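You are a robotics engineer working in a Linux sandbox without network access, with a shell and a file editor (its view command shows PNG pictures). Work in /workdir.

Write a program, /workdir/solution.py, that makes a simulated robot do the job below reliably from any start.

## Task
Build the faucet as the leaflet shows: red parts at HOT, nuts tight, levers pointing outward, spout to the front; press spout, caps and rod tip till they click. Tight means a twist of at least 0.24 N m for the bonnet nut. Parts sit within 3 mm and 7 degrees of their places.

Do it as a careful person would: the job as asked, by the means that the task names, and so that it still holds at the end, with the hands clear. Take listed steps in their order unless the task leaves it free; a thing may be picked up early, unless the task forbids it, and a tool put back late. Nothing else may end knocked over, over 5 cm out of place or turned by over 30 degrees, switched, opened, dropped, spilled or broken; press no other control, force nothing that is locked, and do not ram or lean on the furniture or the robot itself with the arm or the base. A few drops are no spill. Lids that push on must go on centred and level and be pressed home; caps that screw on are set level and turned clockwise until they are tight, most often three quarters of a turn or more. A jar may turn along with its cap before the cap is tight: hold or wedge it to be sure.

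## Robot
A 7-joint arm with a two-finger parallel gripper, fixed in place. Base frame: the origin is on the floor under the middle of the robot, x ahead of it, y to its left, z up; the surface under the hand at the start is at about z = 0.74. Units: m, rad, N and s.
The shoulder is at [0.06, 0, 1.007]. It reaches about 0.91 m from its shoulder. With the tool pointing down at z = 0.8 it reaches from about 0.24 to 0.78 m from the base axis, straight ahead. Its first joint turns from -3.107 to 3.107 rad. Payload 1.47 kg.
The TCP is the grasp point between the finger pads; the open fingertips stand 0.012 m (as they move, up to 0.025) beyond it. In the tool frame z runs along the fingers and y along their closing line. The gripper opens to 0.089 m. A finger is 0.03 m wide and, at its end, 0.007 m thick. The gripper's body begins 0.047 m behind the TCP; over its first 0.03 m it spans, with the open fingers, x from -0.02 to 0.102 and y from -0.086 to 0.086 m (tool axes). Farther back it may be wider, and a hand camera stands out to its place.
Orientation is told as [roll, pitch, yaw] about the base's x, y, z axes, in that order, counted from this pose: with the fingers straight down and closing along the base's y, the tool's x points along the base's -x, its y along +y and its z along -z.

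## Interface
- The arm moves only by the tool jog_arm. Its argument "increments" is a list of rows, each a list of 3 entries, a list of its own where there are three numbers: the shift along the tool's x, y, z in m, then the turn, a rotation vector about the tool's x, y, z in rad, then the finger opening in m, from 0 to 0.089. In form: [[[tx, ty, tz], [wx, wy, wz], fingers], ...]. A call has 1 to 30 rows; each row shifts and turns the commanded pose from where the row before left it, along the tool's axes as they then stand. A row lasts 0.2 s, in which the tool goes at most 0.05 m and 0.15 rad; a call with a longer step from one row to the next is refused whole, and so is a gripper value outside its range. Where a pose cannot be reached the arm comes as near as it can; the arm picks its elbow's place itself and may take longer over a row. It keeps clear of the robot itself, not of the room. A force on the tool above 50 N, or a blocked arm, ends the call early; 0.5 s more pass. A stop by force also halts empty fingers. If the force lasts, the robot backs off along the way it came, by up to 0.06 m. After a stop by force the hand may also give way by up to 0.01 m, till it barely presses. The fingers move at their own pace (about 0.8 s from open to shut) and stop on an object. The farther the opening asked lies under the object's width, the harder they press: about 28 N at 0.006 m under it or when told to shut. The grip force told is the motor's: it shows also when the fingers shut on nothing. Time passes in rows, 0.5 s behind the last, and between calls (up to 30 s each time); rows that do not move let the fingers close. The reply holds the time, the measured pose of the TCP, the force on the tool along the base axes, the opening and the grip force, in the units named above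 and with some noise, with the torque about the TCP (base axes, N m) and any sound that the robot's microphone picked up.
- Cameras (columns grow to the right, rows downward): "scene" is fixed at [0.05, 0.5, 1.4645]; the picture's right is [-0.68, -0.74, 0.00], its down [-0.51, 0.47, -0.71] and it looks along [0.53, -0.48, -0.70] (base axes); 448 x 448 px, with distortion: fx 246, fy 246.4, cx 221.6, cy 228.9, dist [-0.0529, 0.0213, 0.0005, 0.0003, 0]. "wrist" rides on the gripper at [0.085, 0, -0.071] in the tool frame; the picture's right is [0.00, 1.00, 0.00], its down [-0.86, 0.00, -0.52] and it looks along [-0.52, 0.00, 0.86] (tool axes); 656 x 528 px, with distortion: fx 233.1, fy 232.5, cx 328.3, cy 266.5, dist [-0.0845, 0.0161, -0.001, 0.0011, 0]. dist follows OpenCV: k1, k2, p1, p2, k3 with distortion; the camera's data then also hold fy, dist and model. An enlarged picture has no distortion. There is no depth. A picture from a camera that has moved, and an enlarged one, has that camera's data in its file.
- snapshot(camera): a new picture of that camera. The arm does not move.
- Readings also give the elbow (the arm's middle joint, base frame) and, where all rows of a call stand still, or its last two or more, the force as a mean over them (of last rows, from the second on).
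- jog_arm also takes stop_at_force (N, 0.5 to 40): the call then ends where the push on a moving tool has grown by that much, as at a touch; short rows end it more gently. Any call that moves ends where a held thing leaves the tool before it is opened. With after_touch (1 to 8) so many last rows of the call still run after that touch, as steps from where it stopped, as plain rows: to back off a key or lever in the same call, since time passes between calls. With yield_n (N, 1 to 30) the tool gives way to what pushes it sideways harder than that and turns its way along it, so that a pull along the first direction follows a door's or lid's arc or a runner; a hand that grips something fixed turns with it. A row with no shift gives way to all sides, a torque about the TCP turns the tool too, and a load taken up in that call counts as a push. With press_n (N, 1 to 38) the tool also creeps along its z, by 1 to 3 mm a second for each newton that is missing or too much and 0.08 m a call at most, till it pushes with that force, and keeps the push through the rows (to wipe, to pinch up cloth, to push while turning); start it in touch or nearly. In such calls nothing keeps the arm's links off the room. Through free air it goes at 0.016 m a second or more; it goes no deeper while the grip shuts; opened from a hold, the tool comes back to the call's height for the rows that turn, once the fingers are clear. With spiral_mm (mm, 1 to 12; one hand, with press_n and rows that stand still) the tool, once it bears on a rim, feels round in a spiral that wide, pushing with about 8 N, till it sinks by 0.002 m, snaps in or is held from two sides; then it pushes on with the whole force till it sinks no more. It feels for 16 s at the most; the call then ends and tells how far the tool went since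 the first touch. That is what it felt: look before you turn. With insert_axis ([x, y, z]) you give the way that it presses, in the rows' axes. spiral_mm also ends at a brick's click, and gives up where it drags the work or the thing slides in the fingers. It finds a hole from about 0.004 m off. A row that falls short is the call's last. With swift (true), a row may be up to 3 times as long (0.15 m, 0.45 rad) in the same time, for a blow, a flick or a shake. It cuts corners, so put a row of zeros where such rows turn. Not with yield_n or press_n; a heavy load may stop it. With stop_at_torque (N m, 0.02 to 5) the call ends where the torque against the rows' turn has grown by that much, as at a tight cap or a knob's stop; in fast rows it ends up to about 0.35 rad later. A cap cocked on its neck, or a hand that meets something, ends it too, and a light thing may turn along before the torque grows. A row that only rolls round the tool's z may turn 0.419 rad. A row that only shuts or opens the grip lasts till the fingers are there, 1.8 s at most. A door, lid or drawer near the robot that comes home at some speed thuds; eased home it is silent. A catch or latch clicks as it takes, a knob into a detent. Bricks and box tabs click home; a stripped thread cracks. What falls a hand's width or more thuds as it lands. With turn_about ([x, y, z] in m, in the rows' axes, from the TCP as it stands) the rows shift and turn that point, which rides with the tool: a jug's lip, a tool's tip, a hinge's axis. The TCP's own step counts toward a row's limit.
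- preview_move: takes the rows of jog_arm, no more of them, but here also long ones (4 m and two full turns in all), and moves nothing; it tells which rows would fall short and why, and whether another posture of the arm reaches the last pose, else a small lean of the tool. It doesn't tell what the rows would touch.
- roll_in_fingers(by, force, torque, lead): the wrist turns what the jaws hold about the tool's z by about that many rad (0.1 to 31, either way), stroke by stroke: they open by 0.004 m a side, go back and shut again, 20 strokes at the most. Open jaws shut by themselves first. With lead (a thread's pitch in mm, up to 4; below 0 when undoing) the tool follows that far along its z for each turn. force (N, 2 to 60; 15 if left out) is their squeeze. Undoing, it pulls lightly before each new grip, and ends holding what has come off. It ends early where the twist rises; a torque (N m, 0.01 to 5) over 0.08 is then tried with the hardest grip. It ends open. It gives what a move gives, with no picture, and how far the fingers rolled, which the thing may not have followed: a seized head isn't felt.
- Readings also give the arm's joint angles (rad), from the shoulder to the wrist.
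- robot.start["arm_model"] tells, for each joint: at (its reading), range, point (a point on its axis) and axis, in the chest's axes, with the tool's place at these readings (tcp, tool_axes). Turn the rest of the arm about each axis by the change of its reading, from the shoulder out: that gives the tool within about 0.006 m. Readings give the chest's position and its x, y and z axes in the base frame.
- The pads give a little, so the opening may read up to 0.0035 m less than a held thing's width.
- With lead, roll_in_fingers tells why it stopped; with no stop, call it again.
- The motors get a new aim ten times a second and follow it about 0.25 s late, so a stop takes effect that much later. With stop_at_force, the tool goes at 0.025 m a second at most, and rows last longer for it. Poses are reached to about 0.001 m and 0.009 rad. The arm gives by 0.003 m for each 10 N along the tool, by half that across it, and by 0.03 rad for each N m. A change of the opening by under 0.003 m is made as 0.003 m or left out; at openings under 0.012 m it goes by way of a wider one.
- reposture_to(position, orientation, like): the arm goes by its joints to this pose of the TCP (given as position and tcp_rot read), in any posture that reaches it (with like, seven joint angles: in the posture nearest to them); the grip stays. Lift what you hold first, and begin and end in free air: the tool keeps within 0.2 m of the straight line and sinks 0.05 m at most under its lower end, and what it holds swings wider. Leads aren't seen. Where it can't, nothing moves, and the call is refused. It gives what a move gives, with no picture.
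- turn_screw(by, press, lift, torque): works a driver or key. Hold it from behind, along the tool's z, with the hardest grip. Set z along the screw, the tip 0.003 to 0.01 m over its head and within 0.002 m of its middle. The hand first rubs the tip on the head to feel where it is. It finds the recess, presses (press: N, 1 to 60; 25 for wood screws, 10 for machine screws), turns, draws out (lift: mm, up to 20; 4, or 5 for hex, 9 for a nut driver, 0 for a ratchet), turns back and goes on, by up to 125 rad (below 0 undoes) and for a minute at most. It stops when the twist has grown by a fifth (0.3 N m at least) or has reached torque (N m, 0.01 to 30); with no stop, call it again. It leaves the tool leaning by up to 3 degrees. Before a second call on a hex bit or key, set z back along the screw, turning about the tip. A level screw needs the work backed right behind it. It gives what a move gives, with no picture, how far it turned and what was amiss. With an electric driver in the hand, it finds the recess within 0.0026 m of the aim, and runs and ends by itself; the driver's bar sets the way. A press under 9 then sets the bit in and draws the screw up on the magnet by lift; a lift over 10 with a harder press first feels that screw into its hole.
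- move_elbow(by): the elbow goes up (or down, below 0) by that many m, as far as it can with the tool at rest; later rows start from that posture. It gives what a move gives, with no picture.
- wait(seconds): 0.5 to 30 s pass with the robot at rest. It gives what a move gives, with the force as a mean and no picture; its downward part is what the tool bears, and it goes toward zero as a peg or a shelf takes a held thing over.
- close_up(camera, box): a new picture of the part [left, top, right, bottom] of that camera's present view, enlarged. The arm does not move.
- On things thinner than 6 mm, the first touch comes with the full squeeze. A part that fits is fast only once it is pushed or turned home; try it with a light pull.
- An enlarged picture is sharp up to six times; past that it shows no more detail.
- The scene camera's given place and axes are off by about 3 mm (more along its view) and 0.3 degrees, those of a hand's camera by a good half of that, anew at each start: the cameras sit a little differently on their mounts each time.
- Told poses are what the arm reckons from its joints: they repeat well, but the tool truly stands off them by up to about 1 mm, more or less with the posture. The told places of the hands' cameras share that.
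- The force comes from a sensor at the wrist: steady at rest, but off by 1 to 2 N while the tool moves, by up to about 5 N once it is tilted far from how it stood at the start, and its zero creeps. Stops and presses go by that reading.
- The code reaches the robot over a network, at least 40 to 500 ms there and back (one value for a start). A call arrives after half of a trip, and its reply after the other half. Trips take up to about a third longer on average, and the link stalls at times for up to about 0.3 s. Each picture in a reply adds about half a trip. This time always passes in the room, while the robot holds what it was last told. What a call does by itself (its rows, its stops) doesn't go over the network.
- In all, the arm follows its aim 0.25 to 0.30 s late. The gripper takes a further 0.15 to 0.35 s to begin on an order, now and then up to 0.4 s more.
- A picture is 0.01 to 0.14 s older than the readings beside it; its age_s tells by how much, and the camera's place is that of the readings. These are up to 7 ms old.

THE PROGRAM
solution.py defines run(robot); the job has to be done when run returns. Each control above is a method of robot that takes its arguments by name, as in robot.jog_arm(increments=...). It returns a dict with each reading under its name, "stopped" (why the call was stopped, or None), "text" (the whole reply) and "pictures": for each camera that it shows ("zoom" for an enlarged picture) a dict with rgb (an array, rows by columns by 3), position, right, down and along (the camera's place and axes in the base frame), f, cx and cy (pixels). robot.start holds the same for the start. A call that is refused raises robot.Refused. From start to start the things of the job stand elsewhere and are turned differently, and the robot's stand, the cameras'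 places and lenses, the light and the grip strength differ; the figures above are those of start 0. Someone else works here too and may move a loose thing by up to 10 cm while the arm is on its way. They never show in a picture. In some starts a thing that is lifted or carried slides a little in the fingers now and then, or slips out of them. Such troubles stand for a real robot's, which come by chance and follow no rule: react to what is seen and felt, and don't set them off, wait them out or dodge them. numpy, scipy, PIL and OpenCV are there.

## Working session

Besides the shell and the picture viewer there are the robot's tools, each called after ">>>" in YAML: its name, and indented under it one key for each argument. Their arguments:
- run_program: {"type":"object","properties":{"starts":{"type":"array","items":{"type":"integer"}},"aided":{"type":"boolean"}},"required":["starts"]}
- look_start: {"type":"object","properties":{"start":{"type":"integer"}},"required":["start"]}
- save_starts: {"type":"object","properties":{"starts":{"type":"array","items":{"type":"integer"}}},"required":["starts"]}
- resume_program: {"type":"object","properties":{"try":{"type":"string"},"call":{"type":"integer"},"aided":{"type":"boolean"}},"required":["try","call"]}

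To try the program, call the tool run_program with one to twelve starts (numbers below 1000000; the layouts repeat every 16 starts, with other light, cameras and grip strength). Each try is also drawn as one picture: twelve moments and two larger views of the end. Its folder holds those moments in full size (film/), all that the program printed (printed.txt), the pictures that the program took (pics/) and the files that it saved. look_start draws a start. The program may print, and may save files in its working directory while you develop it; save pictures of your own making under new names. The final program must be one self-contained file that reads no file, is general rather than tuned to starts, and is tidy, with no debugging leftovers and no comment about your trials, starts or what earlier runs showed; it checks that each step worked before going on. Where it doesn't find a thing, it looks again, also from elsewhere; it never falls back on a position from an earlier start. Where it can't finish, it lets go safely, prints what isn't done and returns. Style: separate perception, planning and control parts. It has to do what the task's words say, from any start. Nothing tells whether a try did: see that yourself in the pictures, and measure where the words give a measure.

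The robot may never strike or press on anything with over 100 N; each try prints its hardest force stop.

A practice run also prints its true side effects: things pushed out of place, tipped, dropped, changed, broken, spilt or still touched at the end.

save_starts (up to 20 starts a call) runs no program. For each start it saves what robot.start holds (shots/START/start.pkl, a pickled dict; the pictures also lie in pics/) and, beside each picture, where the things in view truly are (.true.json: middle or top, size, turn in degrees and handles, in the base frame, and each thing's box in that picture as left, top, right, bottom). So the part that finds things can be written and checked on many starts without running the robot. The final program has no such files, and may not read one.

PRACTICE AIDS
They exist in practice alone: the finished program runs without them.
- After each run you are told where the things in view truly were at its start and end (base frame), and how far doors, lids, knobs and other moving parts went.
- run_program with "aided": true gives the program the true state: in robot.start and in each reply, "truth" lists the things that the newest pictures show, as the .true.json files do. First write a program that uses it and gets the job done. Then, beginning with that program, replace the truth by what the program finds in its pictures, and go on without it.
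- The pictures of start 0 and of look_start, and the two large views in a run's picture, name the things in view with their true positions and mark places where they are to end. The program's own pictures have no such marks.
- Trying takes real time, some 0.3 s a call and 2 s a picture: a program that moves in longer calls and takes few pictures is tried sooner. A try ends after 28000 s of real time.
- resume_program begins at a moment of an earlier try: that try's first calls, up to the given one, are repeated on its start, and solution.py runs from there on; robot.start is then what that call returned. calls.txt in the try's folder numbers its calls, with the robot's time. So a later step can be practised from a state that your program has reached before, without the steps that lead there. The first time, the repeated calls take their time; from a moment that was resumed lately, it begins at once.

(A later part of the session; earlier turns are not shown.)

```bash
cd /workdir && cat src/c_search.py; cat dev/mkd.sh dev/mk3.sh; cat dev/debug.py; cat dev/brief.py; cat /tmp/ed.py; cat /tmp/g1.py; cat dev/take_test.py dev/spout_only.py; ls runs | tail -20
```

```text
@dataclass(eq=False)
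class Part:
    kind: Kind
    pose: Pose
    score: float = 0.0
    sure: bool = False
    seated: bool = False

    @property
    def centre(self):
        return self.pose(self.kind.mesh.centre)

    def overlaps(self, things):
        """Whether this part and one of the things would take up the same room."""
        mine = self.pose(self.kind.mesh.surface)
        for mesh, pose in things:
            other = pose(mesh.surface)
            top = max(min(mine[:, 2].max(), other[:, 2].max()), mine[:, 2].min(), other[:, 2].min())
            a, b = (cKDTree(points[points[:, 2] <= top, :2]) for points in (mine, other))
            if max((a.query(b.data)[0] < 2.5 * MM).mean(), (b.query(a.data)[0] < 2.5 * MM).mean()) > 0.35:
                return True
        return False


def colour_mask(view, colour, mat, things):
    """Where the picture shows one of the parts' colours, leaving out the known things."""
    here, around = (tints(cv2.medianBlur(view.rgb, size)) for size in (3, 101))
    red, blue, light = np.moveaxis(here - [*mat.tint[:2], 0], -1, 0)
    shade = light / np.maximum(around[..., 2], 0.01)
    odd = (np.linalg.norm((here - around)[..., :2], axis=-1) > 0.05) | (shade > 1.25) | (shade < 0.55)
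    table = (np.linalg.norm((here - mat.table_tint)[..., :2], axis=-1) < 0.13) & (light > 0.6 * mat.table_tint[2])
    bare = (np.hypot(red, blue) < 0.05) & (abs(light / mat.tint[2] - 1) < 0.25)
    hidden = mat.hides_deck(view)
    odd = hidden | odd & ~np.where(mat.covers(view.on_level(np.indices(view.size).T, mat.frame.t[2])), bare, table)
    masks = {"red": (red > 0.5) & (blue > -0.3),
             "blue": (blue > 0.3) & (red < 0.05),
             "brass": odd & (blue < np.interp(light, [0.7, 0.95], [-0.45, 0.15])),
             "black": odd & (light < 0.75 * mat.tint[2]) & (blue > -0.03),
             "wood": odd & (red > 0.26) & (red < 0.55) & (blue > -0.45),
             "dark": shade < 0.75,
             "chrome": odd}
    known = view.silhouette(thing for thing in (*things, *view.blockers) if thing[0] is not SLAB)
    free = ~known & (hidden | ~view.silhouette([(SLAB, mat.deck)]))
    return np.pad(cv2.GaussianBlur(np.float32(masks[colour] * free), (0, 0), 3)[1:-1, 1:-1], 1)


def attitudes(kind, tilts):
    """The poses in which a part rests on a level surface at some tilts in degrees, centred over the origin."""
    poses = []
    for tilt in tilts:
        sides = kind.sides if tilt % 180 == 0 else 1
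        for yaw in np.arange(0, 360 / sides, 15) if sides else [0]:
            pose = Pose(R=turn(Z * yaw * DEG) @ turn(X * tilt * DEG))
            poses.append(pose.shifted(-pose(kind.mesh.centre) * [1, 1, 0] - Z * pose(kind.mesh.vertices)[:, 2].min()))
    return poses


def marked(view, mask, points):
    """How many of the points show in the picture, and how many of those lie in the mask."""
    pixels = np.clip(np.round(view.project(points)).astype(int), 0, view.size - 1)
    return np.array([view.shows(points).sum(-1), mask[pixels[..., 1], pixels[..., 0]].sum(-1)])


def proposals(views, masks, marks, poses, spots, count):
    """Shifts the poses to those of the spots at which the pictures show the marks' colour."""
    seen, tally = [view.shows(spots, -30) for view in views], np.zeros((2, len(poses), len(spots)), np.float32)
    for k, pose in enumerate(poses):
        for view, mask, inside in zip(views, masks, seen):
            tally[:, k, inside] += marked(view, mask, spots[inside, None] + pose(marks))
    shares = tally[1] / (np.maximum(tally[0], len(marks)) + 1)
    found = []
    while len(found) < count and shares.max() > 0.25:
        k, spot = np.unravel_index(shares.argmax(), shares.shape)
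        found.append(poses[k].shifted(spots[spot]))
        alike = [np.trace(pose.R.T @ poses[k].R) > 2.7 for pose in poses]
        shares[np.ix_(alike, np.linalg.norm(spots - spots[spot], axis=1) < 0.013)] = 0
    return found


def leanings(mesh, pose, pivot, mat):
    """The pose as it would rest, and the ways in which it could lean over an edge of the mat or the deck there."""
    outward, distance = mat.nearest_edge(pose(mesh.centre))
    tilts = np.array([0, 6, 12, 17, 23, 31, 41] if distance < min(mesh.radius, 0.04) + 8 * MM else [0]) * DEG
    return [mat.rest(mesh, pose.turned(np.cross(Z, outward) * tilt, pivot)) for tilt in tilts]


def find_parts(views, kind, mat, spots, things, lying):
    """Candidates for upright or lying parts of a kind at the spots, scored by outline and colour."""
    colour, marks = kind.look(lying)
    masks = [colour_mask(view, colour, mat, things) for view in views]
    mesh = Mesh(*kind.mesh.stacks, *kind.holder.mesh.stacks) if kind.holder and not lying else kind.mesh
    spots, poses = np.c_[spots[:, :2], mat.height_at(spots)], attitudes(kind, kind.falls if lying else [0])
    turns, matches, found = np.array([-5, 0, 5] if kind.sides or lying else [0]) * DEG, [], []
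    for rough in proposals(views, masks, marks, poses, spots, 300 if colour == "chrome" else 80):
        centre = rough(marks.mean(0))
        off_middle = np.array([abs(view.project(centre) / view.size - 0.5).max() for view in views])
        showing = np.flatnonzero(off_middle <= max(off_middle.min(), 0.45))
        coarse = [views[k].coarse(centre, 0.9 * MM) for k in showing]
        poses = [pose for angle in turns for pose in leanings(mesh, rough.turned(Z * angle, centre), centre, mat)]
        for score, pose in search(coarse, mesh, poses, disc(0.009 + mesh.radius / 9, 1.1 * MM)):
            pose = mat.rest(mesh, pose)
            if mat.hover(mesh, pose) < (5 if lying else 3.5) * MM:
                matches.append((score, pose, showing, coarse))
                break
    for _, pose, showing, coarse in sorted(matches, key=lambda match: -match[0])[:4 * kind.count + 10]:
        spread = [0.003, 0.003, 0.0005, 0.03, 0.03, 0.1]
        pose, score = refine([views[k] for k in showing], mesh, pose, spread, reaches=(8, 5, 3, 3))
        coloured = max(marked(views[k], masks[k], pose(marks))[1] for k in showing)
        clear = np.mean([view.match(mesh, pose, np.zeros((1, 3)), 200) for view in coarse])
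        found.append(Part(kind, pose, (score / 2 + clear) * min(0.7 + coloured / len(marks), 1)))
    return sorted(found, key=lambda part: -part.score)


def fit_nearby(view, mesh, pose):
    """The pose of a thing whose place is known to a few millimetres and whose height is known, and its score."""
    found = search([view.coarse(pose.t, 0.3 * MM)], mesh, [pose], disc(3 * MM, 0.3 * MM))[0][1]
    return best(refine([view], mesh, start, [0.8 * MM, 0.8 * MM, 0, 0, 0, 0.015]) for start in (pose, found))


def best(fits):
    return max(fits, key=lambda fit: fit[1])


def fit_askew(views, mesh, poses, radius, heights):
    """The pose and score of a part that is propped up on something, tipped from one of the poses."""
    tips = [Z * 0] + [turn(Z * a) @ X * tilt * DEG for tilt in (9, 18, 28) for a in np.arange(8) * np.pi / 4]
    poses = [pose.turned(tip, pose(mesh.centre)) for tip in tips for pose in poses]
    shifts = (disc(radius, 1 * MM)[:, None] + np.arange(*heights, 1.3 * MM)[:, None] * Z).reshape(-1, 3)
    found = search([view.coarse(poses[0].t, 0.7 * MM) for view in views], mesh, poses, shifts)
    return best(refine(views, mesh, pose, [0.002, 0.002, 0.002, 0.08, 0.08, 0.1], reaches=(8, 5, 3))
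                for _, pose in found[:4])


def fit_on_post(views, kind, seat):
    """The pose and score of a part that is on its post but may have stopped short or askew."""
    turns = np.arange(0, 360 / kind.sides, 15) * DEG if kind.sides else [0]
    return fit_askew(views, kind.mesh, [seat.turned(Z * angle) for angle in turns], 4 * MM, (-6 * MM, 32 * MM))


def fit_in_hand(view, kind, hand, held):
    """The pose of a held part in the tool's frame, and its score. It may have slid and swung between the pads."""
    mesh, spread = kind.mesh, np.array([0.8 * MM, 0.5 * MM, 0.8 * MM, 0.01, 0.02, 0.02])
    pose, score = refine([view], mesh, hand @ held, spread, hand.R, reaches=(12, 6, 3))
    pivot = held(Z * np.mean(kind.band) * MM)
    for widest, slide, grain in ((24, 0.012, 0.6 * MM), (180, 0.006 + mesh.radius / 3, 0.9 * MM)):
        poses = [hand @ held.turned(Y * angle * DEG, pivot) for angle in np.arange(-widest, widest + 1, 3)]
        slides = disc(slide, grain)[:, [0, 2, 1]] @ hand.R.T
        for _, slid in search([view.coarse(pose(mesh.centre), 0.75 * grain)], mesh, poses, slides)[:3]:
            slid, slid_score = refine([view], mesh, slid, spread * [2, 1, 2, 1, 3, 1], hand.R, reaches=(8, 5, 3))
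            if slid_score > score + 0.04:
                pose, score = slid, slid_score
        if score > 0.48:
            break
    return hand.inverse() @ pose, score


def levelled(kind, pose, pivot):
    """The nearest pose in which the part would rest on a level surface."""
    tilt = min(abs(np.array([0, *kind.falls])) * DEG, key=lambda tilt: abs(tilt - pose.tilt))
    return pose.turned(unit(swing(Z, pose.axis)) * (tilt - pose.tilt), pivot)


def fit_resting(views, kind, guess, mat):
    """The precise pose of a part that rests near a guessed pose, and the share of its outline that was found."""
    mesh, pivot = kind.mesh, guess(kind.marks.mean(0))
    level = levelled(kind, guess, pivot)
    turns = np.array([-8, -4, 0, 4, 8] if kind.sides or np.sin(level.tilt) > 0.5 else [0]) * DEG
    poses = [pose for angle in turns for pose in leanings(mesh, level.turned(Z * angle, pivot), pivot, mat)]
    coarse, fits = [view.coarse(pivot, 0.55 * MM) for view in views], []
    for _, pose in search(coarse, mesh, [guess, *poses], disc(0.012, 0.7 * MM))[:5]:
        loose = 0.06 if np.sin(pose.tilt) > 0.09 or kind.sides == 1 else 0.02
        pose, score = refine(views, mesh, pose, [0.003, 0.003, 0.001, loose, loose, 0.1], reaches=(8, 5, 3))
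        fits.append((pose, score - max(mat.hover(mesh, pose) - 1.5 * MM, 0) / (30 * MM)))
    return best(fits)


def fit_loose(views, kind, guess, mat, things, fallen):
    """The pose and score of a loose part in close pictures. One that may have fallen is tried in all attitudes,
    and the one that explains the most edges wins."""
    def explained(fit):
        return (fit[1] - 0.3) * sum(len(np.unique(view.outline(mesh, fit[0], 900)[1] // 3, axis=0)) for view in views)

    mesh, fits = kind.mesh, [fit_resting(views, kind, guess, mat)]
    if fits[0][1] > 0.55 and (kind.sides or not fallen):
        return fits[0]
    coarse, spots = [view.coarse(guess.t, 0.6 * MM) for view in views], guess(mesh.centre) + disc(0.03, 4 * MM)
    others = find_parts(coarse, kind, mat, spots, things, False)[:2]
    others += find_parts(coarse, kind, mat, spots, things, True)[:4] if fallen and kind.falls else []
    fits += [fit_resting(views, kind, other.pose, mat) for other in others]
    if fallen and best(fits)[1] < 0.6:
        starts = [levelled(kind, pose, pose(mesh.centre)) for pose, _ in sorted(fits, key=explained)]
        for start in {round(start.tilt, 1): start for start in starts}.values():
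            pose, score = fit_askew(views, mesh, [start], 8 * MM, (-8 * MM, 12 * MM))
            fits.append((pose, score - 0.06))
    if fallen and kind.falls and not kind.sides:
        pose = max(fits, key=explained)[0]
        flipped = pose.turned(unit(swing(Z, pose.axis)) * np.pi, pose(mesh.centre))
        fits.append(fit_resting(views, kind, mat.rest(mesh, flipped), mat))
    return max(fits, key=explained)
cd /workdir; cat src/[a-y]*.py > solution.py; cat >> solution.py; cat dev/debug.py >> solution.py; python3 -m pyflakes solution.py 2>/dev/null | grep -v redefinition; python3 -c "import runpy; runpy.run_path('solution.py')"
cd /workdir; cat src/[a-y]*.py > solution.py; cat >> solution.py


# ---- development only ----
import time as _time, traceback as _tb, pickle as _pk, sys as _sys
np.set_printoptions(suppress=True, linewidth=200)
_N = [0]; _T0 = _time.time(); _B = []; _TRUTH = {}
def _log(*a):
    b = _B[0] if _B else None
    print(f"[{_CALLS[0]}|{b.arm.reply['time']:.0f}]" if b else '', *a, flush=True, file=open('log.txt', 'a'))
_CALLS = [0]
def _dump(views, mesh, pose, tag):
    ims = []
    for v in views:
        im = v.rgb[..., ::-1].copy()
        for p in v.outline(mesh, pose, 220)[1]: cv2.circle(im, tuple(int(round(c * 16)) for c in p), 14, (255, 0, 255), -1, cv2.LINE_AA, 4)
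        ims.append(cv2.resize(im, (492, 396), interpolation=cv2.INTER_AREA))
    _N[0] += 1; cv2.imwrite(f'o{_N[0]:03d}_{tag}.jpg', np.hstack(ims))
def _name(mesh):
    return next((k.lower() for k, v in globals().items() if v is mesh and k.isupper()), 'mesh')
def _true(mesh, pose):
    c = pose(mesh.centre); key = {'bell': 'bell', 'cap': 'cap', 'tip': 'tip', 'rod': 'lift rod'}.get(_name(mesh), _name(mesh))
    T = [t for t in _TRUTH.get('now', []) if key in t['name']]
    if not T: return ''
    t = min(T, key=lambda t: np.linalg.norm(c - t['centre']))
    return f"err {((c - t['centre']) / MM).round(1)} tilt {t.get('tilt')} yaw {t.get('yaw')}"
_refine = refine
def refine(views, mesh, pose, *a, **k):
    p, s = _refine(views, mesh, pose, *a, **k)
    who = _sys._getframe(1).f_code.co_name
    if who in ('take', 'check', 'sight'):
        R = _B[0].arm.pose.R
        _log(f"  {who} {_name(mesh)} s={s:.2f} d(tool)={((p(mesh.centre) - pose(mesh.centre)) @ R / MM).round(1)} r={(turn_vector(p.R @ pose.R.T) @ R / DEG).round(1)}", _true(mesh, p))
        _dump(views, mesh, p, f'{who}_{_name(mesh)}')
    return p, s
_fit_resting = fit_loose
def fit_loose(views, kind, guess, mat, *a, **k):
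    p, s = _fit_resting(views, kind, guess, mat, *a, **k)
    _log(f"  locate {kind.name} s={s:.2f} at {(p.t / MM).round(1)} moved {((p(kind.mesh.centre) - guess(kind.mesh.centre)) / MM).round(1)} tilt {p.tilt / DEG:.1f} yaw {p.yaw / DEG:.0f}", _true(kind.mesh, p))
    _dump(views, kind.mesh, p, 'locate_' + _name(kind.mesh))
    _pk.dump(dict(views=[(v.rgb, v.f, v.centre, v.camera.t, v.camera.R) for v in views], guess=(guess.t, guess.R), pose=(p.t, p.R), kind=kind.name, mat=(mat.frame.t, mat.frame.R, mat.half, mat.tint, mat.table_tint), truth=_TRUTH.get('now')), open(f'o{_N[0]:03d}_locate.pkl', 'wb')) if kind.mesh in (SPOUT, BELL, ROD) or s < 0.55 else None
    return p, s
_plan_transfer = plan_transfer
def plan_transfer(o, kind, pose, seats, *a, **k):
    t = _time.time(); r = _plan_transfer(o, kind, pose, seats, *a, **k)
    if 'limit' in k: return r
    if r:
        h = pose @ r.grip; lean, roll = lean_of(h), roll_of(h)
        _log(f"  plan cost {r.cost:.2f} grip-lean {np.arccos(min(1,-r.grip.axis[2])) / DEG:.0f} lean {np.linalg.norm(lean) / DEG:.0f} roll {roll:.2f} at {(r.grip.inverse().t / MM).round(1)} open {r.opening / MM:.0f} ({_time.time() - t:.1f}s)")
    else: _log('  no plan', f'({_time.time() - t:.1f}s)')
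    return r
def _wrap(cls, name, after):
    old = getattr(cls, name)
    def f(self, *a, **k):
        r = old(self, *a, **k); after(self, r, *a, **k); return r
    setattr(cls, name, f)
_note = Arm.note
def _note2(self, reply, aim=None):
    if reply.get('heard'): _log('    heard', reply['heard'], 'F', reply['contact_force'])
    if reply.get('stopped') and 'changed by as much' not in reply['stopped']: _log('    stopped:', reply['stopped'])
    _note(self, reply, aim)
Arm.note = _note2
def _felt(s, r, goal, *a, **k):
    if not r: _log(f'    touch {((s.pose.t - goal.t) / MM).round(1)} F {s.force.round(1)}')
_wrap(Arm, 'feel', _felt)
_wrap(Arm, 'grip', lambda s, r, w: _log(f'    grip {s.width / MM:.1f} of {w / MM:.1f} F {s.force.round(1)} {s.reply["finger_force"]}N'))
_wrap(Arm, 'press', lambda s, r, f, *a, **k: _log(f'    pressed {f} rest F {s.force.round(1)} z {s.pose.t[2]:.4f}'))
_wrap(Arm, 'unwind', lambda s, r: _log('    unwound', np.round(s.reply['joint angles'], 2)))
_wrap(Handler, 'shove', lambda s, r: _log('    SHOVED'))
_wrap(Handler, 'set_down', lambda s, r, h, o: _log(f'    SET DOWN tilt {s.part.pose.tilt / DEG:.0f} lean {np.linalg.norm(lean_of(h)) / DEG:.0f}'))
_wrap(Arm, 'screw', lambda s, r, *a, **k: _log(f'    screw {r} z {s.pose.t[2]:.4f}'))
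def _spotted(s, r, views, spots, kinds, *a, **k):
    _log('spot', [(p.kind.name, round(float(p.score), 2), (s.deck.inverse()(p.centre)[:2] / MM).round().astype(int).tolist()) for p in s.parts if p.kind in kinds and not p.seated], 'missing', [k.name for k in kinds if s.missing(k)])
    _N[0] += 1
    _pk.dump(dict(views=[(v.rgb, v.f, v.centre, v.camera.t, v.camera.R, 0, 0) for v in views], deck=(s.deck.t, s.deck.R), mat=(s.mat.frame.t, s.mat.frame.R, s.mat.half, s.mat.tint, s.mat.table_tint), truth=_TRUTH.get('now')), open(f'o{_N[0]:03d}_survey.pkl', 'wb'))
_wrap(Bench, 'spot', _spotted)
_fit = Fitter.run
def _fit2(self):
    _log(f'STEP {self.step} real {_time.time() - _T0:.0f}s')
    return _fit(self)
Fitter.run = _fit2
_tinit = Trouble.__init__
def _tinit2(self, *a):
    _log('TROUBLE', *a, 'at', _B[0].arm.pose.t.round(3), 'in', [f.name for f in _tb.extract_stack()[-6:-1]]); _tinit(self, *a)
Trouble.__init__ = _tinit2
_fit_in_hand = fit_in_hand
def fit_in_hand(view, kind, hand, held):
    h, s = _fit_in_hand(view, kind, hand, held); mesh = kind.mesh
    _log(f"  in_hand {_name(mesh)} s={s:.2f} d(tool)={((h(mesh.centre) - held(mesh.centre)) / MM).round(1)} r={(turn_vector(h.R @ held.R.T) / DEG).round(1)}", _true(mesh, hand @ h))
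    _dump([view], mesh, hand @ h, 'in_hand_' + _name(mesh))
    if s < 0.55 or np.linalg.norm(h.t - held.t) > 2 * MM: _pk.dump(dict(view=(view.rgb, view.f, view.centre, view.camera.t, view.camera.R), hand=(hand.t, hand.R), held=(held.t, held.R), mesh=_name(mesh), width=_B[0].arm.width, truth=_TRUTH.get('now')), open(f'o{_N[0]:03d}_hand.pkl', 'wb'))
    return h, s
_fit_nearby = fit_nearby
def fit_nearby(view, mesh, pose):
    p, s = _fit_nearby(view, mesh, pose); who = _sys._getframe(1).f_code.co_name
    _log(f"  {who} {_name(mesh)} s={s:.2f} d(tool)={((p(mesh.centre) - pose(mesh.centre)) @ _B[0].arm.pose.R / MM).round(1)}", _true(mesh, p) if who == 'take' else '')
    _dump([view], mesh, p, who + '_' + _name(mesh)); return p, s
_fit_on_post = fit_on_post
def fit_on_post(views, kind, seat):
    p, s = _fit_on_post(views, kind, seat); off = seat.inverse() @ p
    _log(f"  on_post {kind.name} s={s:.2f} off {(off.t / MM).round(1)} tilt {off.tilt / DEG:.0f}", _true(kind.mesh, p))
    _dump(views, kind.mesh, p, 'on_post'); return p, s
_init = Bench.__init__
def _init2(self, robot, *a):
    _init(self, robot, *a); _B[:] = [self]
Bench.__init__ = _init2
class _Robot:
    def __init__(self, robot): self._r = robot
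    def __getattr__(self, name):
        f = getattr(self._r, name)
        if not callable(f) or isinstance(f, type): return f
        def g(**k):
            _CALLS[0] += 1; r = f(**k)
            if isinstance(r, dict) and r.get('truth'): _TRUTH['now'] = r['truth']['things'] if isinstance(r['truth'], dict) else r['truth']
            return r
        return g
_run = run
def run(robot):
    try: _run(_Robot(robot))
    except SystemExit: pass
    import resource; _log(f'END real {_time.time() - _T0:.0f}s cpu {_time.process_time():.0f}s {resource.getrusage(0).ru_maxrss // 1024}MB')
"""Summarises the logs of a run: only what is out of the ordinary."""
import sys,re,glob
for d in sorted(glob.glob(f'/workdir/runs/{sys.argv[1]}_start*'),key=lambda d:int(d.split('start')[1])):
    if len(sys.argv)>2 and d.split('start')[1] not in sys.argv[2:]: continue
    try: L=open(d+'/log.txt').read().splitlines()
    except FileNotFoundError: continue
    print('==',d.split('/')[-1],L[-1][:40]); step='';touches=0
    for l in L:
        m=re.search(r' s=([\d.]+)',l); sc=float(m.group(1)) if m else 1
        dt=re.search(r'd\(tool\)=\[([^\]]*)\]',l); dt=max(abs(float(x)) for x in dt.group(1).split()) if dt else 0
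        r=re.search(r' r=\[([^\]]*)\]',l); r=max(abs(float(x)) for x in r.group(1).split()) if r else 0
        if 'STEP' in l:
            if touches>3: print('   touches',touches,step)
            step=l.split('STEP ')[1].split(' real')[0]; touches=0
        touches+='touch' in l
        gl=re.search(r'grip-lean (\d+)',l)
        if ('TROUBLE' in l or 'stopped' in l and 'twist' not in l or 'thud' in l or 'no plan' in l or 'on_post' in l or sc<0.5 and 'bell' not in l or sc<0.44 or dt>2.0 or r>3
            or gl and int(gl.group(1))>30): print('  ',step[:14].ljust(14),re.sub(r'\s+',' ',l)[:150])
def sub(fn,a,b,n=1):
    fn='/workdir/'+fn; s=open(fn).read(); assert s.count(a)==n,(fn,a,s.count(a)); open(fn,'w').write(s.replace(a,b))
G='src/a_geometry.py'; M='src/a_models.py'; V='src/b_vision.py'; P='src/c_perception.py'; S='src/c_search.py'; L='src/d_planning.py'; C='src/e_control.py'; J='src/f_job.py'; D='dev/debug.py'
exec(open('/workdir/dev/lib.py').read())
k=KINDS['spout']; stack,costs=grips(k); print(len(costs))
for ref in ([19.1,0,54.1],[13.1,0,54.1],[8.6,0,54.1],[21.2,0,52],[0,0,59.7],[-42,0,35.1]):
  for i in range(len(costs)):
    g=stack[i]
    if np.linalg.norm(g.inverse().t/MM-ref)<.2:
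        p=g.inverse()(SPOUT.surface[SPOUT.surface[:,2]>.06])
        out=[]
        for back in (0,10,20,30,40):
            G=gaps_to_boxes(p+Z*back*MM,hand_boxes(.0428)*MM); out.append((round(G.min()/MM,1),int(G.min(0).argmin())))
        print(ref,i,'nose',(g.R.T@X).round(1),out)
def run(robot):
    bench = Bench(robot); bench.find_deck(); bench.calibrate(); bench.take_stock()
    kind = KINDS['spout']; part = bench.loose(kind)[0]; arm = bench.arm
    stack, costs = grips(kind); bench.locate(part); o = bench.obstacles(part); bench.locate(bench.loose(PEG)[0])
    K = [k for k in range(len(costs)) if np.linalg.norm(stack[k].inverse().t / MM - [19.1, 0, 54.1]) < .2 and abs(roll_of(part.pose @ stack[k]) - .97) < .1]
    g = stack[K[0]]; _log(K, o.clearance(part.pose @ g, .043))
    old = arm.note
    def note(reply, aim=None):
        _log('   ', np.round(reply['joint angles'], 2), reply['elbow'], reply['contact_force'], aim and ((np.array(reply['position']) - aim.t) / MM).round(1), reply['stopped']); old(reply, aim)
    arm.note = note
    with suppress(Trouble): Handler(bench, part).take(Transfer(0, g, .043, []))
    robot.snapshot(camera='scene')
_leaflet = leaflet
def leaflet(hot, cold):
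    return [s for s in _leaflet(hot, cold) if s.kind in ("spout", "rod", "tip") or (s.kind, s.fitting) == ("ring", "stub")]
029_start11
029_start13
029_start2
029_start3
030_start12
030_start5
030_start6
030_start7
030_start9
031_start16
031_start20
031_start22
031_start25
031_start27
031_start28
031_start29
031_start30
032_start22
032_start28
033_start28
```

```bash
cd /workdir && cat /tmp/p2.py; echo ------; cat /tmp/r1.py; echo -----; cat dev/lib.py; ls shots
```

```text
exec(open('/tmp/d1.py').read().split('if __name__')[0])
class B: pass
def plan(kind,pose,mat,things,hot='left'):
    deck=mat.deck; steps=leaflet('left','right'); step=next(s for s in steps if s.kind==kind.name)
    seated=[(KINDS[s.kind].mesh,deck@FITTINGS[s.fitting][1]@upright([0,0,s.height*MM],s.headings[0]*DEG)) for s in steps[:steps.index(step)]]
    later={s.kind for s in steps[steps.index(step)+1:]}
    o=Obstacles(mat,deck,things[:4]+seated+things[4:])
    seats=[deck@FITTINGS[step.fitting][1]@upright([0,0,step.height*MM],h*DEG) for h in step.headings]
    H=Handler.__new__(Handler); H.kind=kind; H.part=None; H.bench=B(); H.bench.obstacles=lambda p:o
    holder=kind.holder and Part(kind.holder,upright(deck({'spout':[-.08,-.34,0],'rod':[-.045,.31,0]}.get(kind.name,[.05,.2,0]))))
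    H.free_holder=lambda:holder
    out=[]
    for _ in range(4):
        t0=time.time(); t=plan_transfer(o,kind,pose,seats); direct=t is not None
        if not t: t=plan_detour(o,kind,pose,seats,H.rests())
        if not t: out.append(f'NONE shove={bool(plan_shove(o,kind,pose))} {time.time()-t0:.0f}s'); break
        seat,_=plan_seat(o,kind,t.grip,t.seats); L=lambda p:round(np.linalg.norm(lean_of(p@t.grip))/DEG)
        out.append(f"{'SEAT' if direct else 'rest%d+%d'%(seat.tilt/DEG,round((bottom(kind,seat)-deck.t[2])/MM))} c={t.cost:.1f} lean {L(pose)}>{L(seat)} {time.time()-t0:.0f}s")
        if direct: break
        pose=mat.rest(kind.mesh,seat); pose=upright(pose.t,pose.yaw) if pose.tilt<.1 else pose
        if not kind.sides and pose.tilt>.1: x=unit(np.cross(Z,pose.axis)); pose=Pose(pose.t,np.c_[x,np.cross(pose.axis,x),pose.axis])
    return out
if __name__=='__main__':
  for f in sorted(glob.glob('/workdir/runs/029_start*/o*_drop.pkl'))[int(sys.argv[1])::2]:
    d,mat,kind,t,things=load(f)
    if sys.argv[2:] and kind.name.split()[-1] not in sys.argv[2:] or t['tilt']<10: continue
    cf=f[:-4]+'.fit'
    if not os.path.exists(cf):
        vs=[mkview(x) for x in d['views']]
        for v in vs: v.blockers=things[:4]+[(SLAB,mat.deck)]
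        p,s=fit_loose(vs,kind,Pose(*pickle.load(open(f[:-4]+'.guess','rb'))),mat,things[:4],True); pickle.dump((p.t,p.R),open(cf,'wb'))
    p=Pose(*pickle.load(open(cf,'rb')))
    keep=things[:4]+[x for x in things[4:] if x[0] in (SPOUT,WIDE_CUP.mesh,TALL_CUP.mesh,PEG.mesh)]
    print(f[23:-9],kind.name.split()[-1],t['tilt'],' | '.join(plan(kind,p,mat,keep)),flush=True)
------
exec(open('/workdir/dev/lib.py').read())
m=firstmat('/workdir/runs/031_start25'); d=m.deck
fx=[(me,d@p) for me,p in FITTINGS.values()]
P=lambda x,y,yaw=0,z=0: d@upright([x*MM,y*MM,z*MM],yaw*DEG)
cart=[(CARTRIDGE,P(50,-200,-90)),(WIDE_CUP.mesh,P(50,-200))]
k=KINDS['ring']; seat=[P(0,0,0,20)]
hb=hand_boxes
def test(tag,things,pose,shift=0):
    o=Obstacles(m,d,things)
    b,e=o.blocks[2]; o.blocks[2]=((b.inverse().shifted(d.R[:,0]*shift)).inverse(),e)
    t0=time.time(); t=plan_transfer(o,k,pose,seat)
    print(tag,t and (round(t.cost,2),round(np.linalg.norm(lean_of(pose@t.grip))/DEG),round(roll_of(pose@t.grip),2),t.opening),round(time.time()-t0,1),flush=True)
pose=P(90,-147)
test('all',fx+cart,pose); test('nocart',fx,pose); test('board+15',fx+cart,pose,.015); test('board+40',fx+cart,pose,.04); test('noboard',fx+cart,pose,.4)
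def hand_boxes(o):
    b=hb(o); b[-1,:2]=[-55,55]; return b
test('slim',fx+cart,pose); test('slim+15',fx+cart,pose,.015)
-----
import glob,pickle,json,sys,os,time
for _f in sorted(glob.glob('/workdir/src/[a-y]*.py')): exec(compile(open(_f).read(),_f,'exec'))
np.set_printoptions(suppress=True,linewidth=160)
def pngpic(fn):
    z=json.load(open(fn[:-4]+'.json')); z['rgb']=cv2.imread(fn)[...,::-1].copy(); return z
def truth(s):
    T={}
    for c in ('scene','wrist'):
        for t in json.load(open(f'/workdir/shots/{s%16}/pics/000_{c}.true.json'))['things']: T[(t['name'],tuple(t['centre']))]=t
    return list(T.values())
def overlay(v,items,s=1.0,gamma=0.75,n=400):
    im=(255*(v.rgb[...,::-1]/255.)**gamma).astype(np.uint8).copy()
    im=cv2.resize(im,None,fx=s,fy=s,interpolation=cv2.INTER_AREA)
    for mesh,pose in items:
        _,px,_=v.outline(mesh,pose,n)
        for p in px: cv2.circle(im,tuple(int(round(c*16)) for c in (p+.5)*s-.5),10,(255,0,255),-1,cv2.LINE_AA,4)
    return im
def sheet(ims,cols,fn='/tmp/a.png'):
    h=max(i.shape[0] for i in ims); w=max(i.shape[1] for i in ims)
    W=np.zeros((h*((len(ims)+cols-1)//cols),w*cols,3),np.uint8)
    for k,i in enumerate(ims): W[k//cols*h:k//cols*h+i.shape[0],k%cols*w:k%cols*w+i.shape[1]]=i
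    cv2.imwrite(fn,W)
def truedeck(s):
    T=truth(s); c=[np.array(t['centre']) for t in T if 'cartridge' in t['name']]
    yaw=[t['yaw'] for t in T if 'cartridge' in t['name']][0]+90
    return upright(np.r_[((c[0]+c[1])/2)[:2],.749],yaw*DEG)@Pose([-.05,0,0])
def loadsurvey(fn):
    d=pickle.load(open(fn,'rb'))
    vs=[View(rgb,f,c,Pose(t,R)) for rgb,f,c,t,R,ht,hR in d['views']]
    return vs,Pose(*d['deck']),Mat(Pose(*d['mat'][:2]),*d['mat'][2:])
def firstmat(run):
    f=sorted(glob.glob(run+'/o*_survey.pkl'))[0]; vs,deck,mat=loadsurvey(f)
    mat.deck=deck; mat.bare_deck=max(vs,key=lambda v:v.shows(deck(SLAB.surface)).sum()); return mat
def mkview(x): return View(x[0],x[1],x[2],Pose(*x[3:5]))
0
1
10
11
12
13
14
15
2
3
4
5
6
7
8
9
```

```bash
cd /workdir && python3 dev/brief.py 031 20 22 28 | cut -c1-190
```

```text
== 031_start20 [722|1646] END real 3005s cpu 656s 382MB
   nut (left)     [167|306] heard thud F [0.1, -0.2, -0.3]
   nut (left)     [167|306] stopped: stopped in row 8: the held thing left the tool; the commanded pose is now the measured one
   nut (left)     [167|308] TROUBLE the part left the fingers at [0.246 0.552 0.892] in ['move', 'follow', 'command', '_note2', 'note']
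   nut (left)     [173|318] on_post nut s=0.35 off [ 2.9 -1. -8. ] tilt 5 err [ 75.8 -121.6 33.1] tilt 0 yaw -82.0
   nut (left)     [208|417] stopped: stopped in row 6: the held thing left the tool; the commanded pose is now the measured one
   nut (left)     [208|419] TROUBLE the part left the fingers at [0.244 0.558 0.892] in ['move', 'follow', 'command', '_note2', 'note']
   nut (left)     [214|428] on_post nut s=0.34 off [ 3.1 -1.3 -6.5] tilt 8 err [ 68.8 -134. 34.6] tilt 0 yaw -76.0
   bell (left)    [312|821] take bell s=0.08 d(tool)=[ 0.7 1.2 -0. ] err [-43.1 18.5 -0.4] tilt 0 yaw 102.0
   bell (left)    [312|821] TROUBLE the bell has moved at [0.145 0.335 0.833] in ['_fit2', 'run', 'place', 'take_for', 'take']
   lever (left)   [401|1006] check lever s=0.82 d(tool)=[-0.4 -0.8 3.7] r=[ 0.2 3.8 -0.1] err [-1. 1.3 -0.2] tilt 4 yaw 135.0
   lever (right)  [427|1044] check lever s=0.76 d(tool)=[ 0.5 0.1 -0.4] r=[-0.8 -3.2 -0.4] err [0.7 0.1 0.2] tilt 4 yaw -45.0
   rod (guide)    [515|1178] stopped: stopped in row 5: the held thing left the tool; the commanded pose is now the measured one
   rod (guide)    [515|1180] TROUBLE the part left the fingers at [0.131 0.579 0.959] in ['move', 'follow', 'command', '_note2', 'note']
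   rod (guide)    [521|1191] on_post rod s=0.37 off [-15.7 0.6 -0.6] tilt 18 err [ 322. -193.8 58.3] tilt 90 yaw -130.0
   rod (guide)    [545|1264] plan cost 5.78 grip-lean 68 lean 24 roll 0.88 at [-54.4 0. 50.1] open 22 (0.1s)
   rod (guide)    [547|1273] take rod s=0.48 d(tool)=[ 0.6 -0.2 -0.3] err [-1.9 -0.1 -0.9] tilt 90 yaw -130.0
   rod (guide)    [555|1287] in_hand rod s=0.78 d(tool)=[-3. 0.1 1.3] r=[-0.1 0.7 -0.4] err [-0. 1.3 -2.1] tilt 1 yaw 171.0
   rod (guide)    [558|1289] insert guide s=0.30 d(tool)=[-0.7 -2.3 -1.5] 
   spout (stub)   [622|1392] stopped: stopped in row 22: the force on the tool passed its limit at 63 N (the readings are from after the stop); the commanded pose is no
   spout (stub)   [622|1397] TROUBLE the arm fell short (stopped in row 22: the force on the tool passed its limit at 63 N (the readings are from after the stop); the c
   spout (stub)   [626|1404] TROUBLE the arm fell short (out of reach) at [0.358 0.377 0.905] in ['place', 'insert', 'carry', 'go', 'move']
   spout (stub)   [629|1411] TROUBLE the arm fell short (out of reach) at [0.534 0.09 0.874] in ['put_down', 'insert', 'carry', 'go', 'move']
   spout (stub)   [634|1420] TROUBLE the arm fell short (out of reach) at [0.533 0.09 0.873] in ['put_down', 'insert', 'carry', 'go', 'move']
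   spout (stub)   [635|1420] stopped: stopped in row 12: the force on the tool passed its limit at 50 N (the readings are from after the stop); the commanded pose is no
   spout (stub)   [635|1423] TROUBLE the arm fell short (stopped in row 12: the force on the tool passed its limit at 50 N (the readings are from after the stop); the c
   spout (stub)   [639|1431] TROUBLE the arm fell short (out of reach) at [0.469 0.156 0.849] in ['recover', 'free_hand', 'give_up', 'go', 'move']
   spout (stub)   [641|1432] stopped: stopped in row 6: the held thing left the tool; the commanded pose is now the measured one
   spout (stub)   [641|1434] TROUBLE the part left the fingers at [0.498 0.119 0.933] in ['move', 'follow', 'command', '_note2', 'note']
   spout (stub)   [645|1442] on_post spout s=0.36 off [-3. -9.2 5.3] tilt 12 err [ 81. 204.5 66.7] tilt 96 yaw 175.0
   spout (stub)   [665|1515] no plan (4.5s)
   spout (stub)   [669|1524] plan cost 4.02 grip-lean 68 lean 29 roll -0.54 at [-37. 0. 31.1] open 43 (0.2s)
   spout (stub)   [680|1573] insert mesh s=0.00 d(tool)=[0. 0. 0.] 
== 031_start22 [671|1801] END real 2998s cpu 581s 346MB
   ring (left)    [58|149] take ring s=0.05 d(tool)=[ 2. 2.2 -0. ] err [ 51.5 -60.2 -0. ] tilt 0 yaw 148.0
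   ring (left)    [58|149] TROUBLE the ring has moved at [0.291 0.394 0.796] in ['_fit2', 'run', 'place', 'take_for', 'take']
   lever (left)   [329|895] check lever s=0.86 d(tool)=[-0.5 0.5 3.3] r=[ 0.7 3.7 -0.4] err [ 0.1 0.6 -0.2] tilt 4 yaw 136.0
   lever (right)  [354|941] check lever s=0.77 d(tool)=[0. 0.1 0.5] r=[ 0.7 -3.1 0. ] err [ 0.2 -0.7 0.2] tilt 4 yaw -45.0
   spout (stub)   [511|1212] no plan (6.8s)
   spout (stub)   [515|1226] plan cost 4.52 grip-lean 68 lean 29 roll 2.14 at [-37. 0. 31.1] open 43 (0.7s)
   spout (stub)   [524|1281] in_hand spout s=0.38 d(tool)=[-13.8 -0.4 7. ] r=[ -0.1 -91.3 0.3] err [-30.6 -3.9 16. ] tilt 82 yaw 38.0
   spout (stub)   [524|1281] TROUBLE the spout is held badly at [0.584 0.083 0.85 ] in ['place', 'take_for', 'put_down', 'insert', 'carry']
   spout (stub)   [526|1286] TROUBLE the arm fell short (out of reach) at [0.417 0.122 0.902] in ['give_up', 'put_down', 'carry', 'go', 'move']
   spout (stub)   [529|1292] TROUBLE the robot refused a move (it found no way there; nothing moved) at [0.505 0.152 1.101] in ['carry', 'go', 'f', 'unwind', 'command']
   spout (stub)   [530|1292] heard thud F [0.0, 0.5, -0.1]
   spout (stub)   [530|1292] stopped: stopped in row 13: the held thing left the tool; the commanded pose is now the measured one
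   spout (stub)   [530|1297] TROUBLE the part left the fingers at [0.528 0.15 0.837] in ['move', 'follow', 'command', '_note2', 'note']
   spout (stub)   [536|1307] on_post spout s=0.40 off [-0. -4.4 0.5] tilt 8 err [-51.1 322.4 69.2] tilt 98 yaw -148.0
   spout (stub)   [559|1392] no plan (1.4s)
   spout (stub)   [563|1401] plan cost 4.03 grip-lean 68 lean 30 roll -0.22 at [-37. 0. 31.1] open 43 (0.0s)
   spout (stub)   [572|1452] in_hand spout s=0.44 d(tool)=[-14.4 -0.1 10.6] r=[ -0.3 -86.3 -0.4] err [-24.7 -3.6 2.5] tilt 73 yaw 18.0
   spout (stub)   [572|1452] TROUBLE the spout is held badly at [0.585 0.082 0.85 ] in ['place', 'take_for', 'put_down', 'insert', 'carry']
   spout (stub)   [575|1461] in_hand spout s=0.43 d(tool)=[-2.2 -0.1 -0.1] r=[ 0.3 -3.6 -0.2] err [-24. -10.5 4.7] tilt 83 yaw 40.0
   spout (stub)   [577|1465] TROUBLE the arm fell short (out of reach) at [0.503 0.175 0.798] in ['put_down', 'f', 'set_down', 'settle', 'move']
   spout (stub)   [578|1465] stopped: stopped in row 4: the held thing left the tool; the commanded pose is now the measured one
   spout (stub)   [578|1466] TROUBLE the part left the fingers at [0.5 0.176 0.862] in ['move', 'follow', 'command', '_note2', 'note']
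   spout (stub)   [582|1476] TROUBLE the arm fell short (out of reach) at [0.418 0.402 0.983] in ['recover', 'close_views', 'approach', 'go', 'move']
   spout (stub)   [589|1491] on_post spout s=0.41 off [ 2.7 4.7 -1.6] tilt 8 err [-131.5 254.3 63.3] tilt 96 yaw -162.0
   spout (stub)   [609|1569] no plan (0.8s)
   spout (stub)   [613|1578] plan cost 5.32 grip-lean 68 lean 29 roll 0.14 at [-29. 0. 31.1] open 43 (0.4s)
   spout (stub)   [622|1625] heard thud F [0.0, -0.1, 0.7]
   spout (stub)   [622|1625] stopped: stopped in row 5: the held thing left the tool; the commanded pose is now the measured one
   spout (stub)   [622|1627] TROUBLE the part left the fingers at [0.517 0.186 0.905] in ['move', 'follow', 'command', '_note2', 'note']
   spout (stub)   [628|1639] on_post spout s=0.41 off [ 2.5 4.6 -1.5] tilt 8 err [-34.9 287.3 63.3] tilt 96 yaw 175.0
   spout (stub)   [648|1717] no plan (2.2s)
   spout (stub)   [652|1728] plan cost 4.00 grip-lean 68 lean 29 roll -0.27 at [-37. 0. 31.1] open 43 (0.1s)
   spout (stub)   [660|1779] in_hand spout s=0.44 d(tool)=[-15.2 -0. 10.7] r=[ 0.2 -86.2 0.2] err [-25. -5. 2.5] tilt 72 yaw 26.0
   spout (stub)   [660|1779] TROUBLE the spout is held badly at [0.585 0.082 0.85 ] in ['place', 'take_for', 'put_down', 'insert', 'carry']
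   spout (stub)   [663|1787] in_hand spout s=0.38 d(tool)=[-1.6 0. -1.5] r=[-0.4 -5.9 -0.8] err [-24. -11.2 6. ] tilt 82 yaw 49.0
   spout (stub)   [665|1790] in_hand spout s=0.44 d(tool)=[ 0.7 -0.2 0.6] r=[ 0.2 1.6 -0.6] err [-23.8 -11. 4.2] tilt 76 yaw 46.0
   spout (stub)   [667|1794] TROUBLE the arm fell short (out of reach) at [0.5 0.176 0.798] in ['put_down', 'f', 'set_down', 'settle', 'move']
   spout (stub)   [668|1794] stopped: stopped in row 4: the held thing left the tool; the commanded pose is now the measured one
   spout (stub)   [668|1796] TROUBLE the part left the fingers at [0.501 0.176 0.861] in ['move', 'follow', 'command', '_note2', 'note']
   spout (stub)   [670|1799] TROUBLE spout (stub) failed again and again at [0.466 0.156 0.881] in ['<module>', 'run', 'run', '_fit2', 'run']
== 031_start28 [675|1783] END real 3297s cpu 1049s 341M
                  [43|96] locate spout s=0.23 at [-120.7 621.1 739.4] moved [-3.3 -6.5 -0.6] tilt 0.9 yaw 3 err [-691.3 507.4 26.8] tilt 96 yaw 50.0
                  [47|105] locate spout s=0.28 at [-62.8 551.3 741. ] moved [ -0.5 -41.1 0.8] tilt 1.1 yaw 159 err [-705.6 450.6 28.2] tilt 96 yaw 50.0
                  [51|118] locate spout s=0.47 at [670.4 137.8 770.9] moved [-4.9 -3.7 -4.1] tilt 96.4 yaw 147 err [ 2.6 -0.3 0. ] tilt 96 yaw 50.0
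   lever (left)   [300|740] check lever s=0.73 d(tool)=[0.2 0.9 0.6] r=[-0.1 -3.2 0.6] err [-1.2 0.2 -0. ] tilt 4 yaw 134.0
   lever (right)  [326|778] check lever s=0.85 d(tool)=[-0.3 -0.9 2.8] r=[-0.2 4.1 0.1] err [-0.5 0.4 -0.2] tilt 4 yaw -45.0
   spout (stub)   [471|981] no plan (7.8s)
   spout (stub)   [475|995] plan cost 3.50 grip-lean 33 lean 63 roll 0.97 at [19.1 0. 54.1] open 43 (0.0s)
   spout (stub)   [481|1033] TROUBLE something is in the way at the spout at [0.626 0.061 0.799] in ['_fit2', 'run', 'place', 'take_for', 'take']
   spout (stub)   [503|1123] no plan (4.0s)
   spout (stub)   [507|1134] plan cost 3.49 grip-lean 33 lean 63 roll 0.97 at [19.1 0. 54.1] open 43 (0.0s)
   spout (stub)   [513|1172] TROUBLE something is in the way at the spout at [0.626 0.061 0.799] in ['_fit2', 'run', 'place', 'take_for', 'take']
   spout (stub)   [535|1262] no plan (3.5s)
   spout (stub)   [539|1272] plan cost 3.50 grip-lean 33 lean 63 roll 0.97 at [19.1 0. 54.1] open 43 (0.0s)
   spout (stub)   [543|1308] TROUBLE something is in the way at the spout at [0.626 0.06 0.799] in ['_fit2', 'run', 'place', 'take_for', 'take']
   spout (stub)   [568|1375] no plan (8.3s)
   spout (stub)   [572|1384] plan cost 3.50 grip-lean 33 lean 63 roll 0.96 at [19.1 0. 54.1] open 43 (0.0s)
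   spout (stub)   [577|1423] TROUBLE something is in the way at the spout at [0.637 0.084 0.787] in ['_fit2', 'run', 'place', 'take_for', 'take']
   spout (stub)   [599|1513] no plan (4.1s)
   spout (stub)   [603|1522] plan cost 3.49 grip-lean 33 lean 63 roll 0.96 at [19.1 0. 54.1] open 43 (0.0s)
   spout (stub)   [607|1559] TROUBLE something is in the way at the spout at [0.627 0.064 0.798] in ['_fit2', 'run', 'place', 'take_for', 'take']
   spout (stub)   [629|1620] no plan (3.0s)
   spout (stub)   [633|1629] plan cost 3.50 grip-lean 33 lean 63 roll 0.96 at [19.1 0. 54.1] open 43 (0.0s)
   spout (stub)   [637|1666] TROUBLE something is in the way at the spout at [0.626 0.062 0.798] in ['_fit2', 'run', 'place', 'take_for', 'take']
   spout (stub)   [662|1732] no plan (2.9s)
   spout (stub)   [666|1740] plan cost 3.50 grip-lean 33 lean 63 roll 0.95 at [19.1 0. 54.1] open 43 (0.0s)
   spout (stub)   [672|1778] TROUBLE something is in the way at the spout at [0.626 0.059 0.799] in ['_fit2', 'run', 'place', 'take_for', 'take']
   spout (stub)   [674|1781] TROUBLE spout (stub) failed again and again at [0.607 0.024 0.819] in ['<module>', 'run', 'run', '_fit2', 'run']
```

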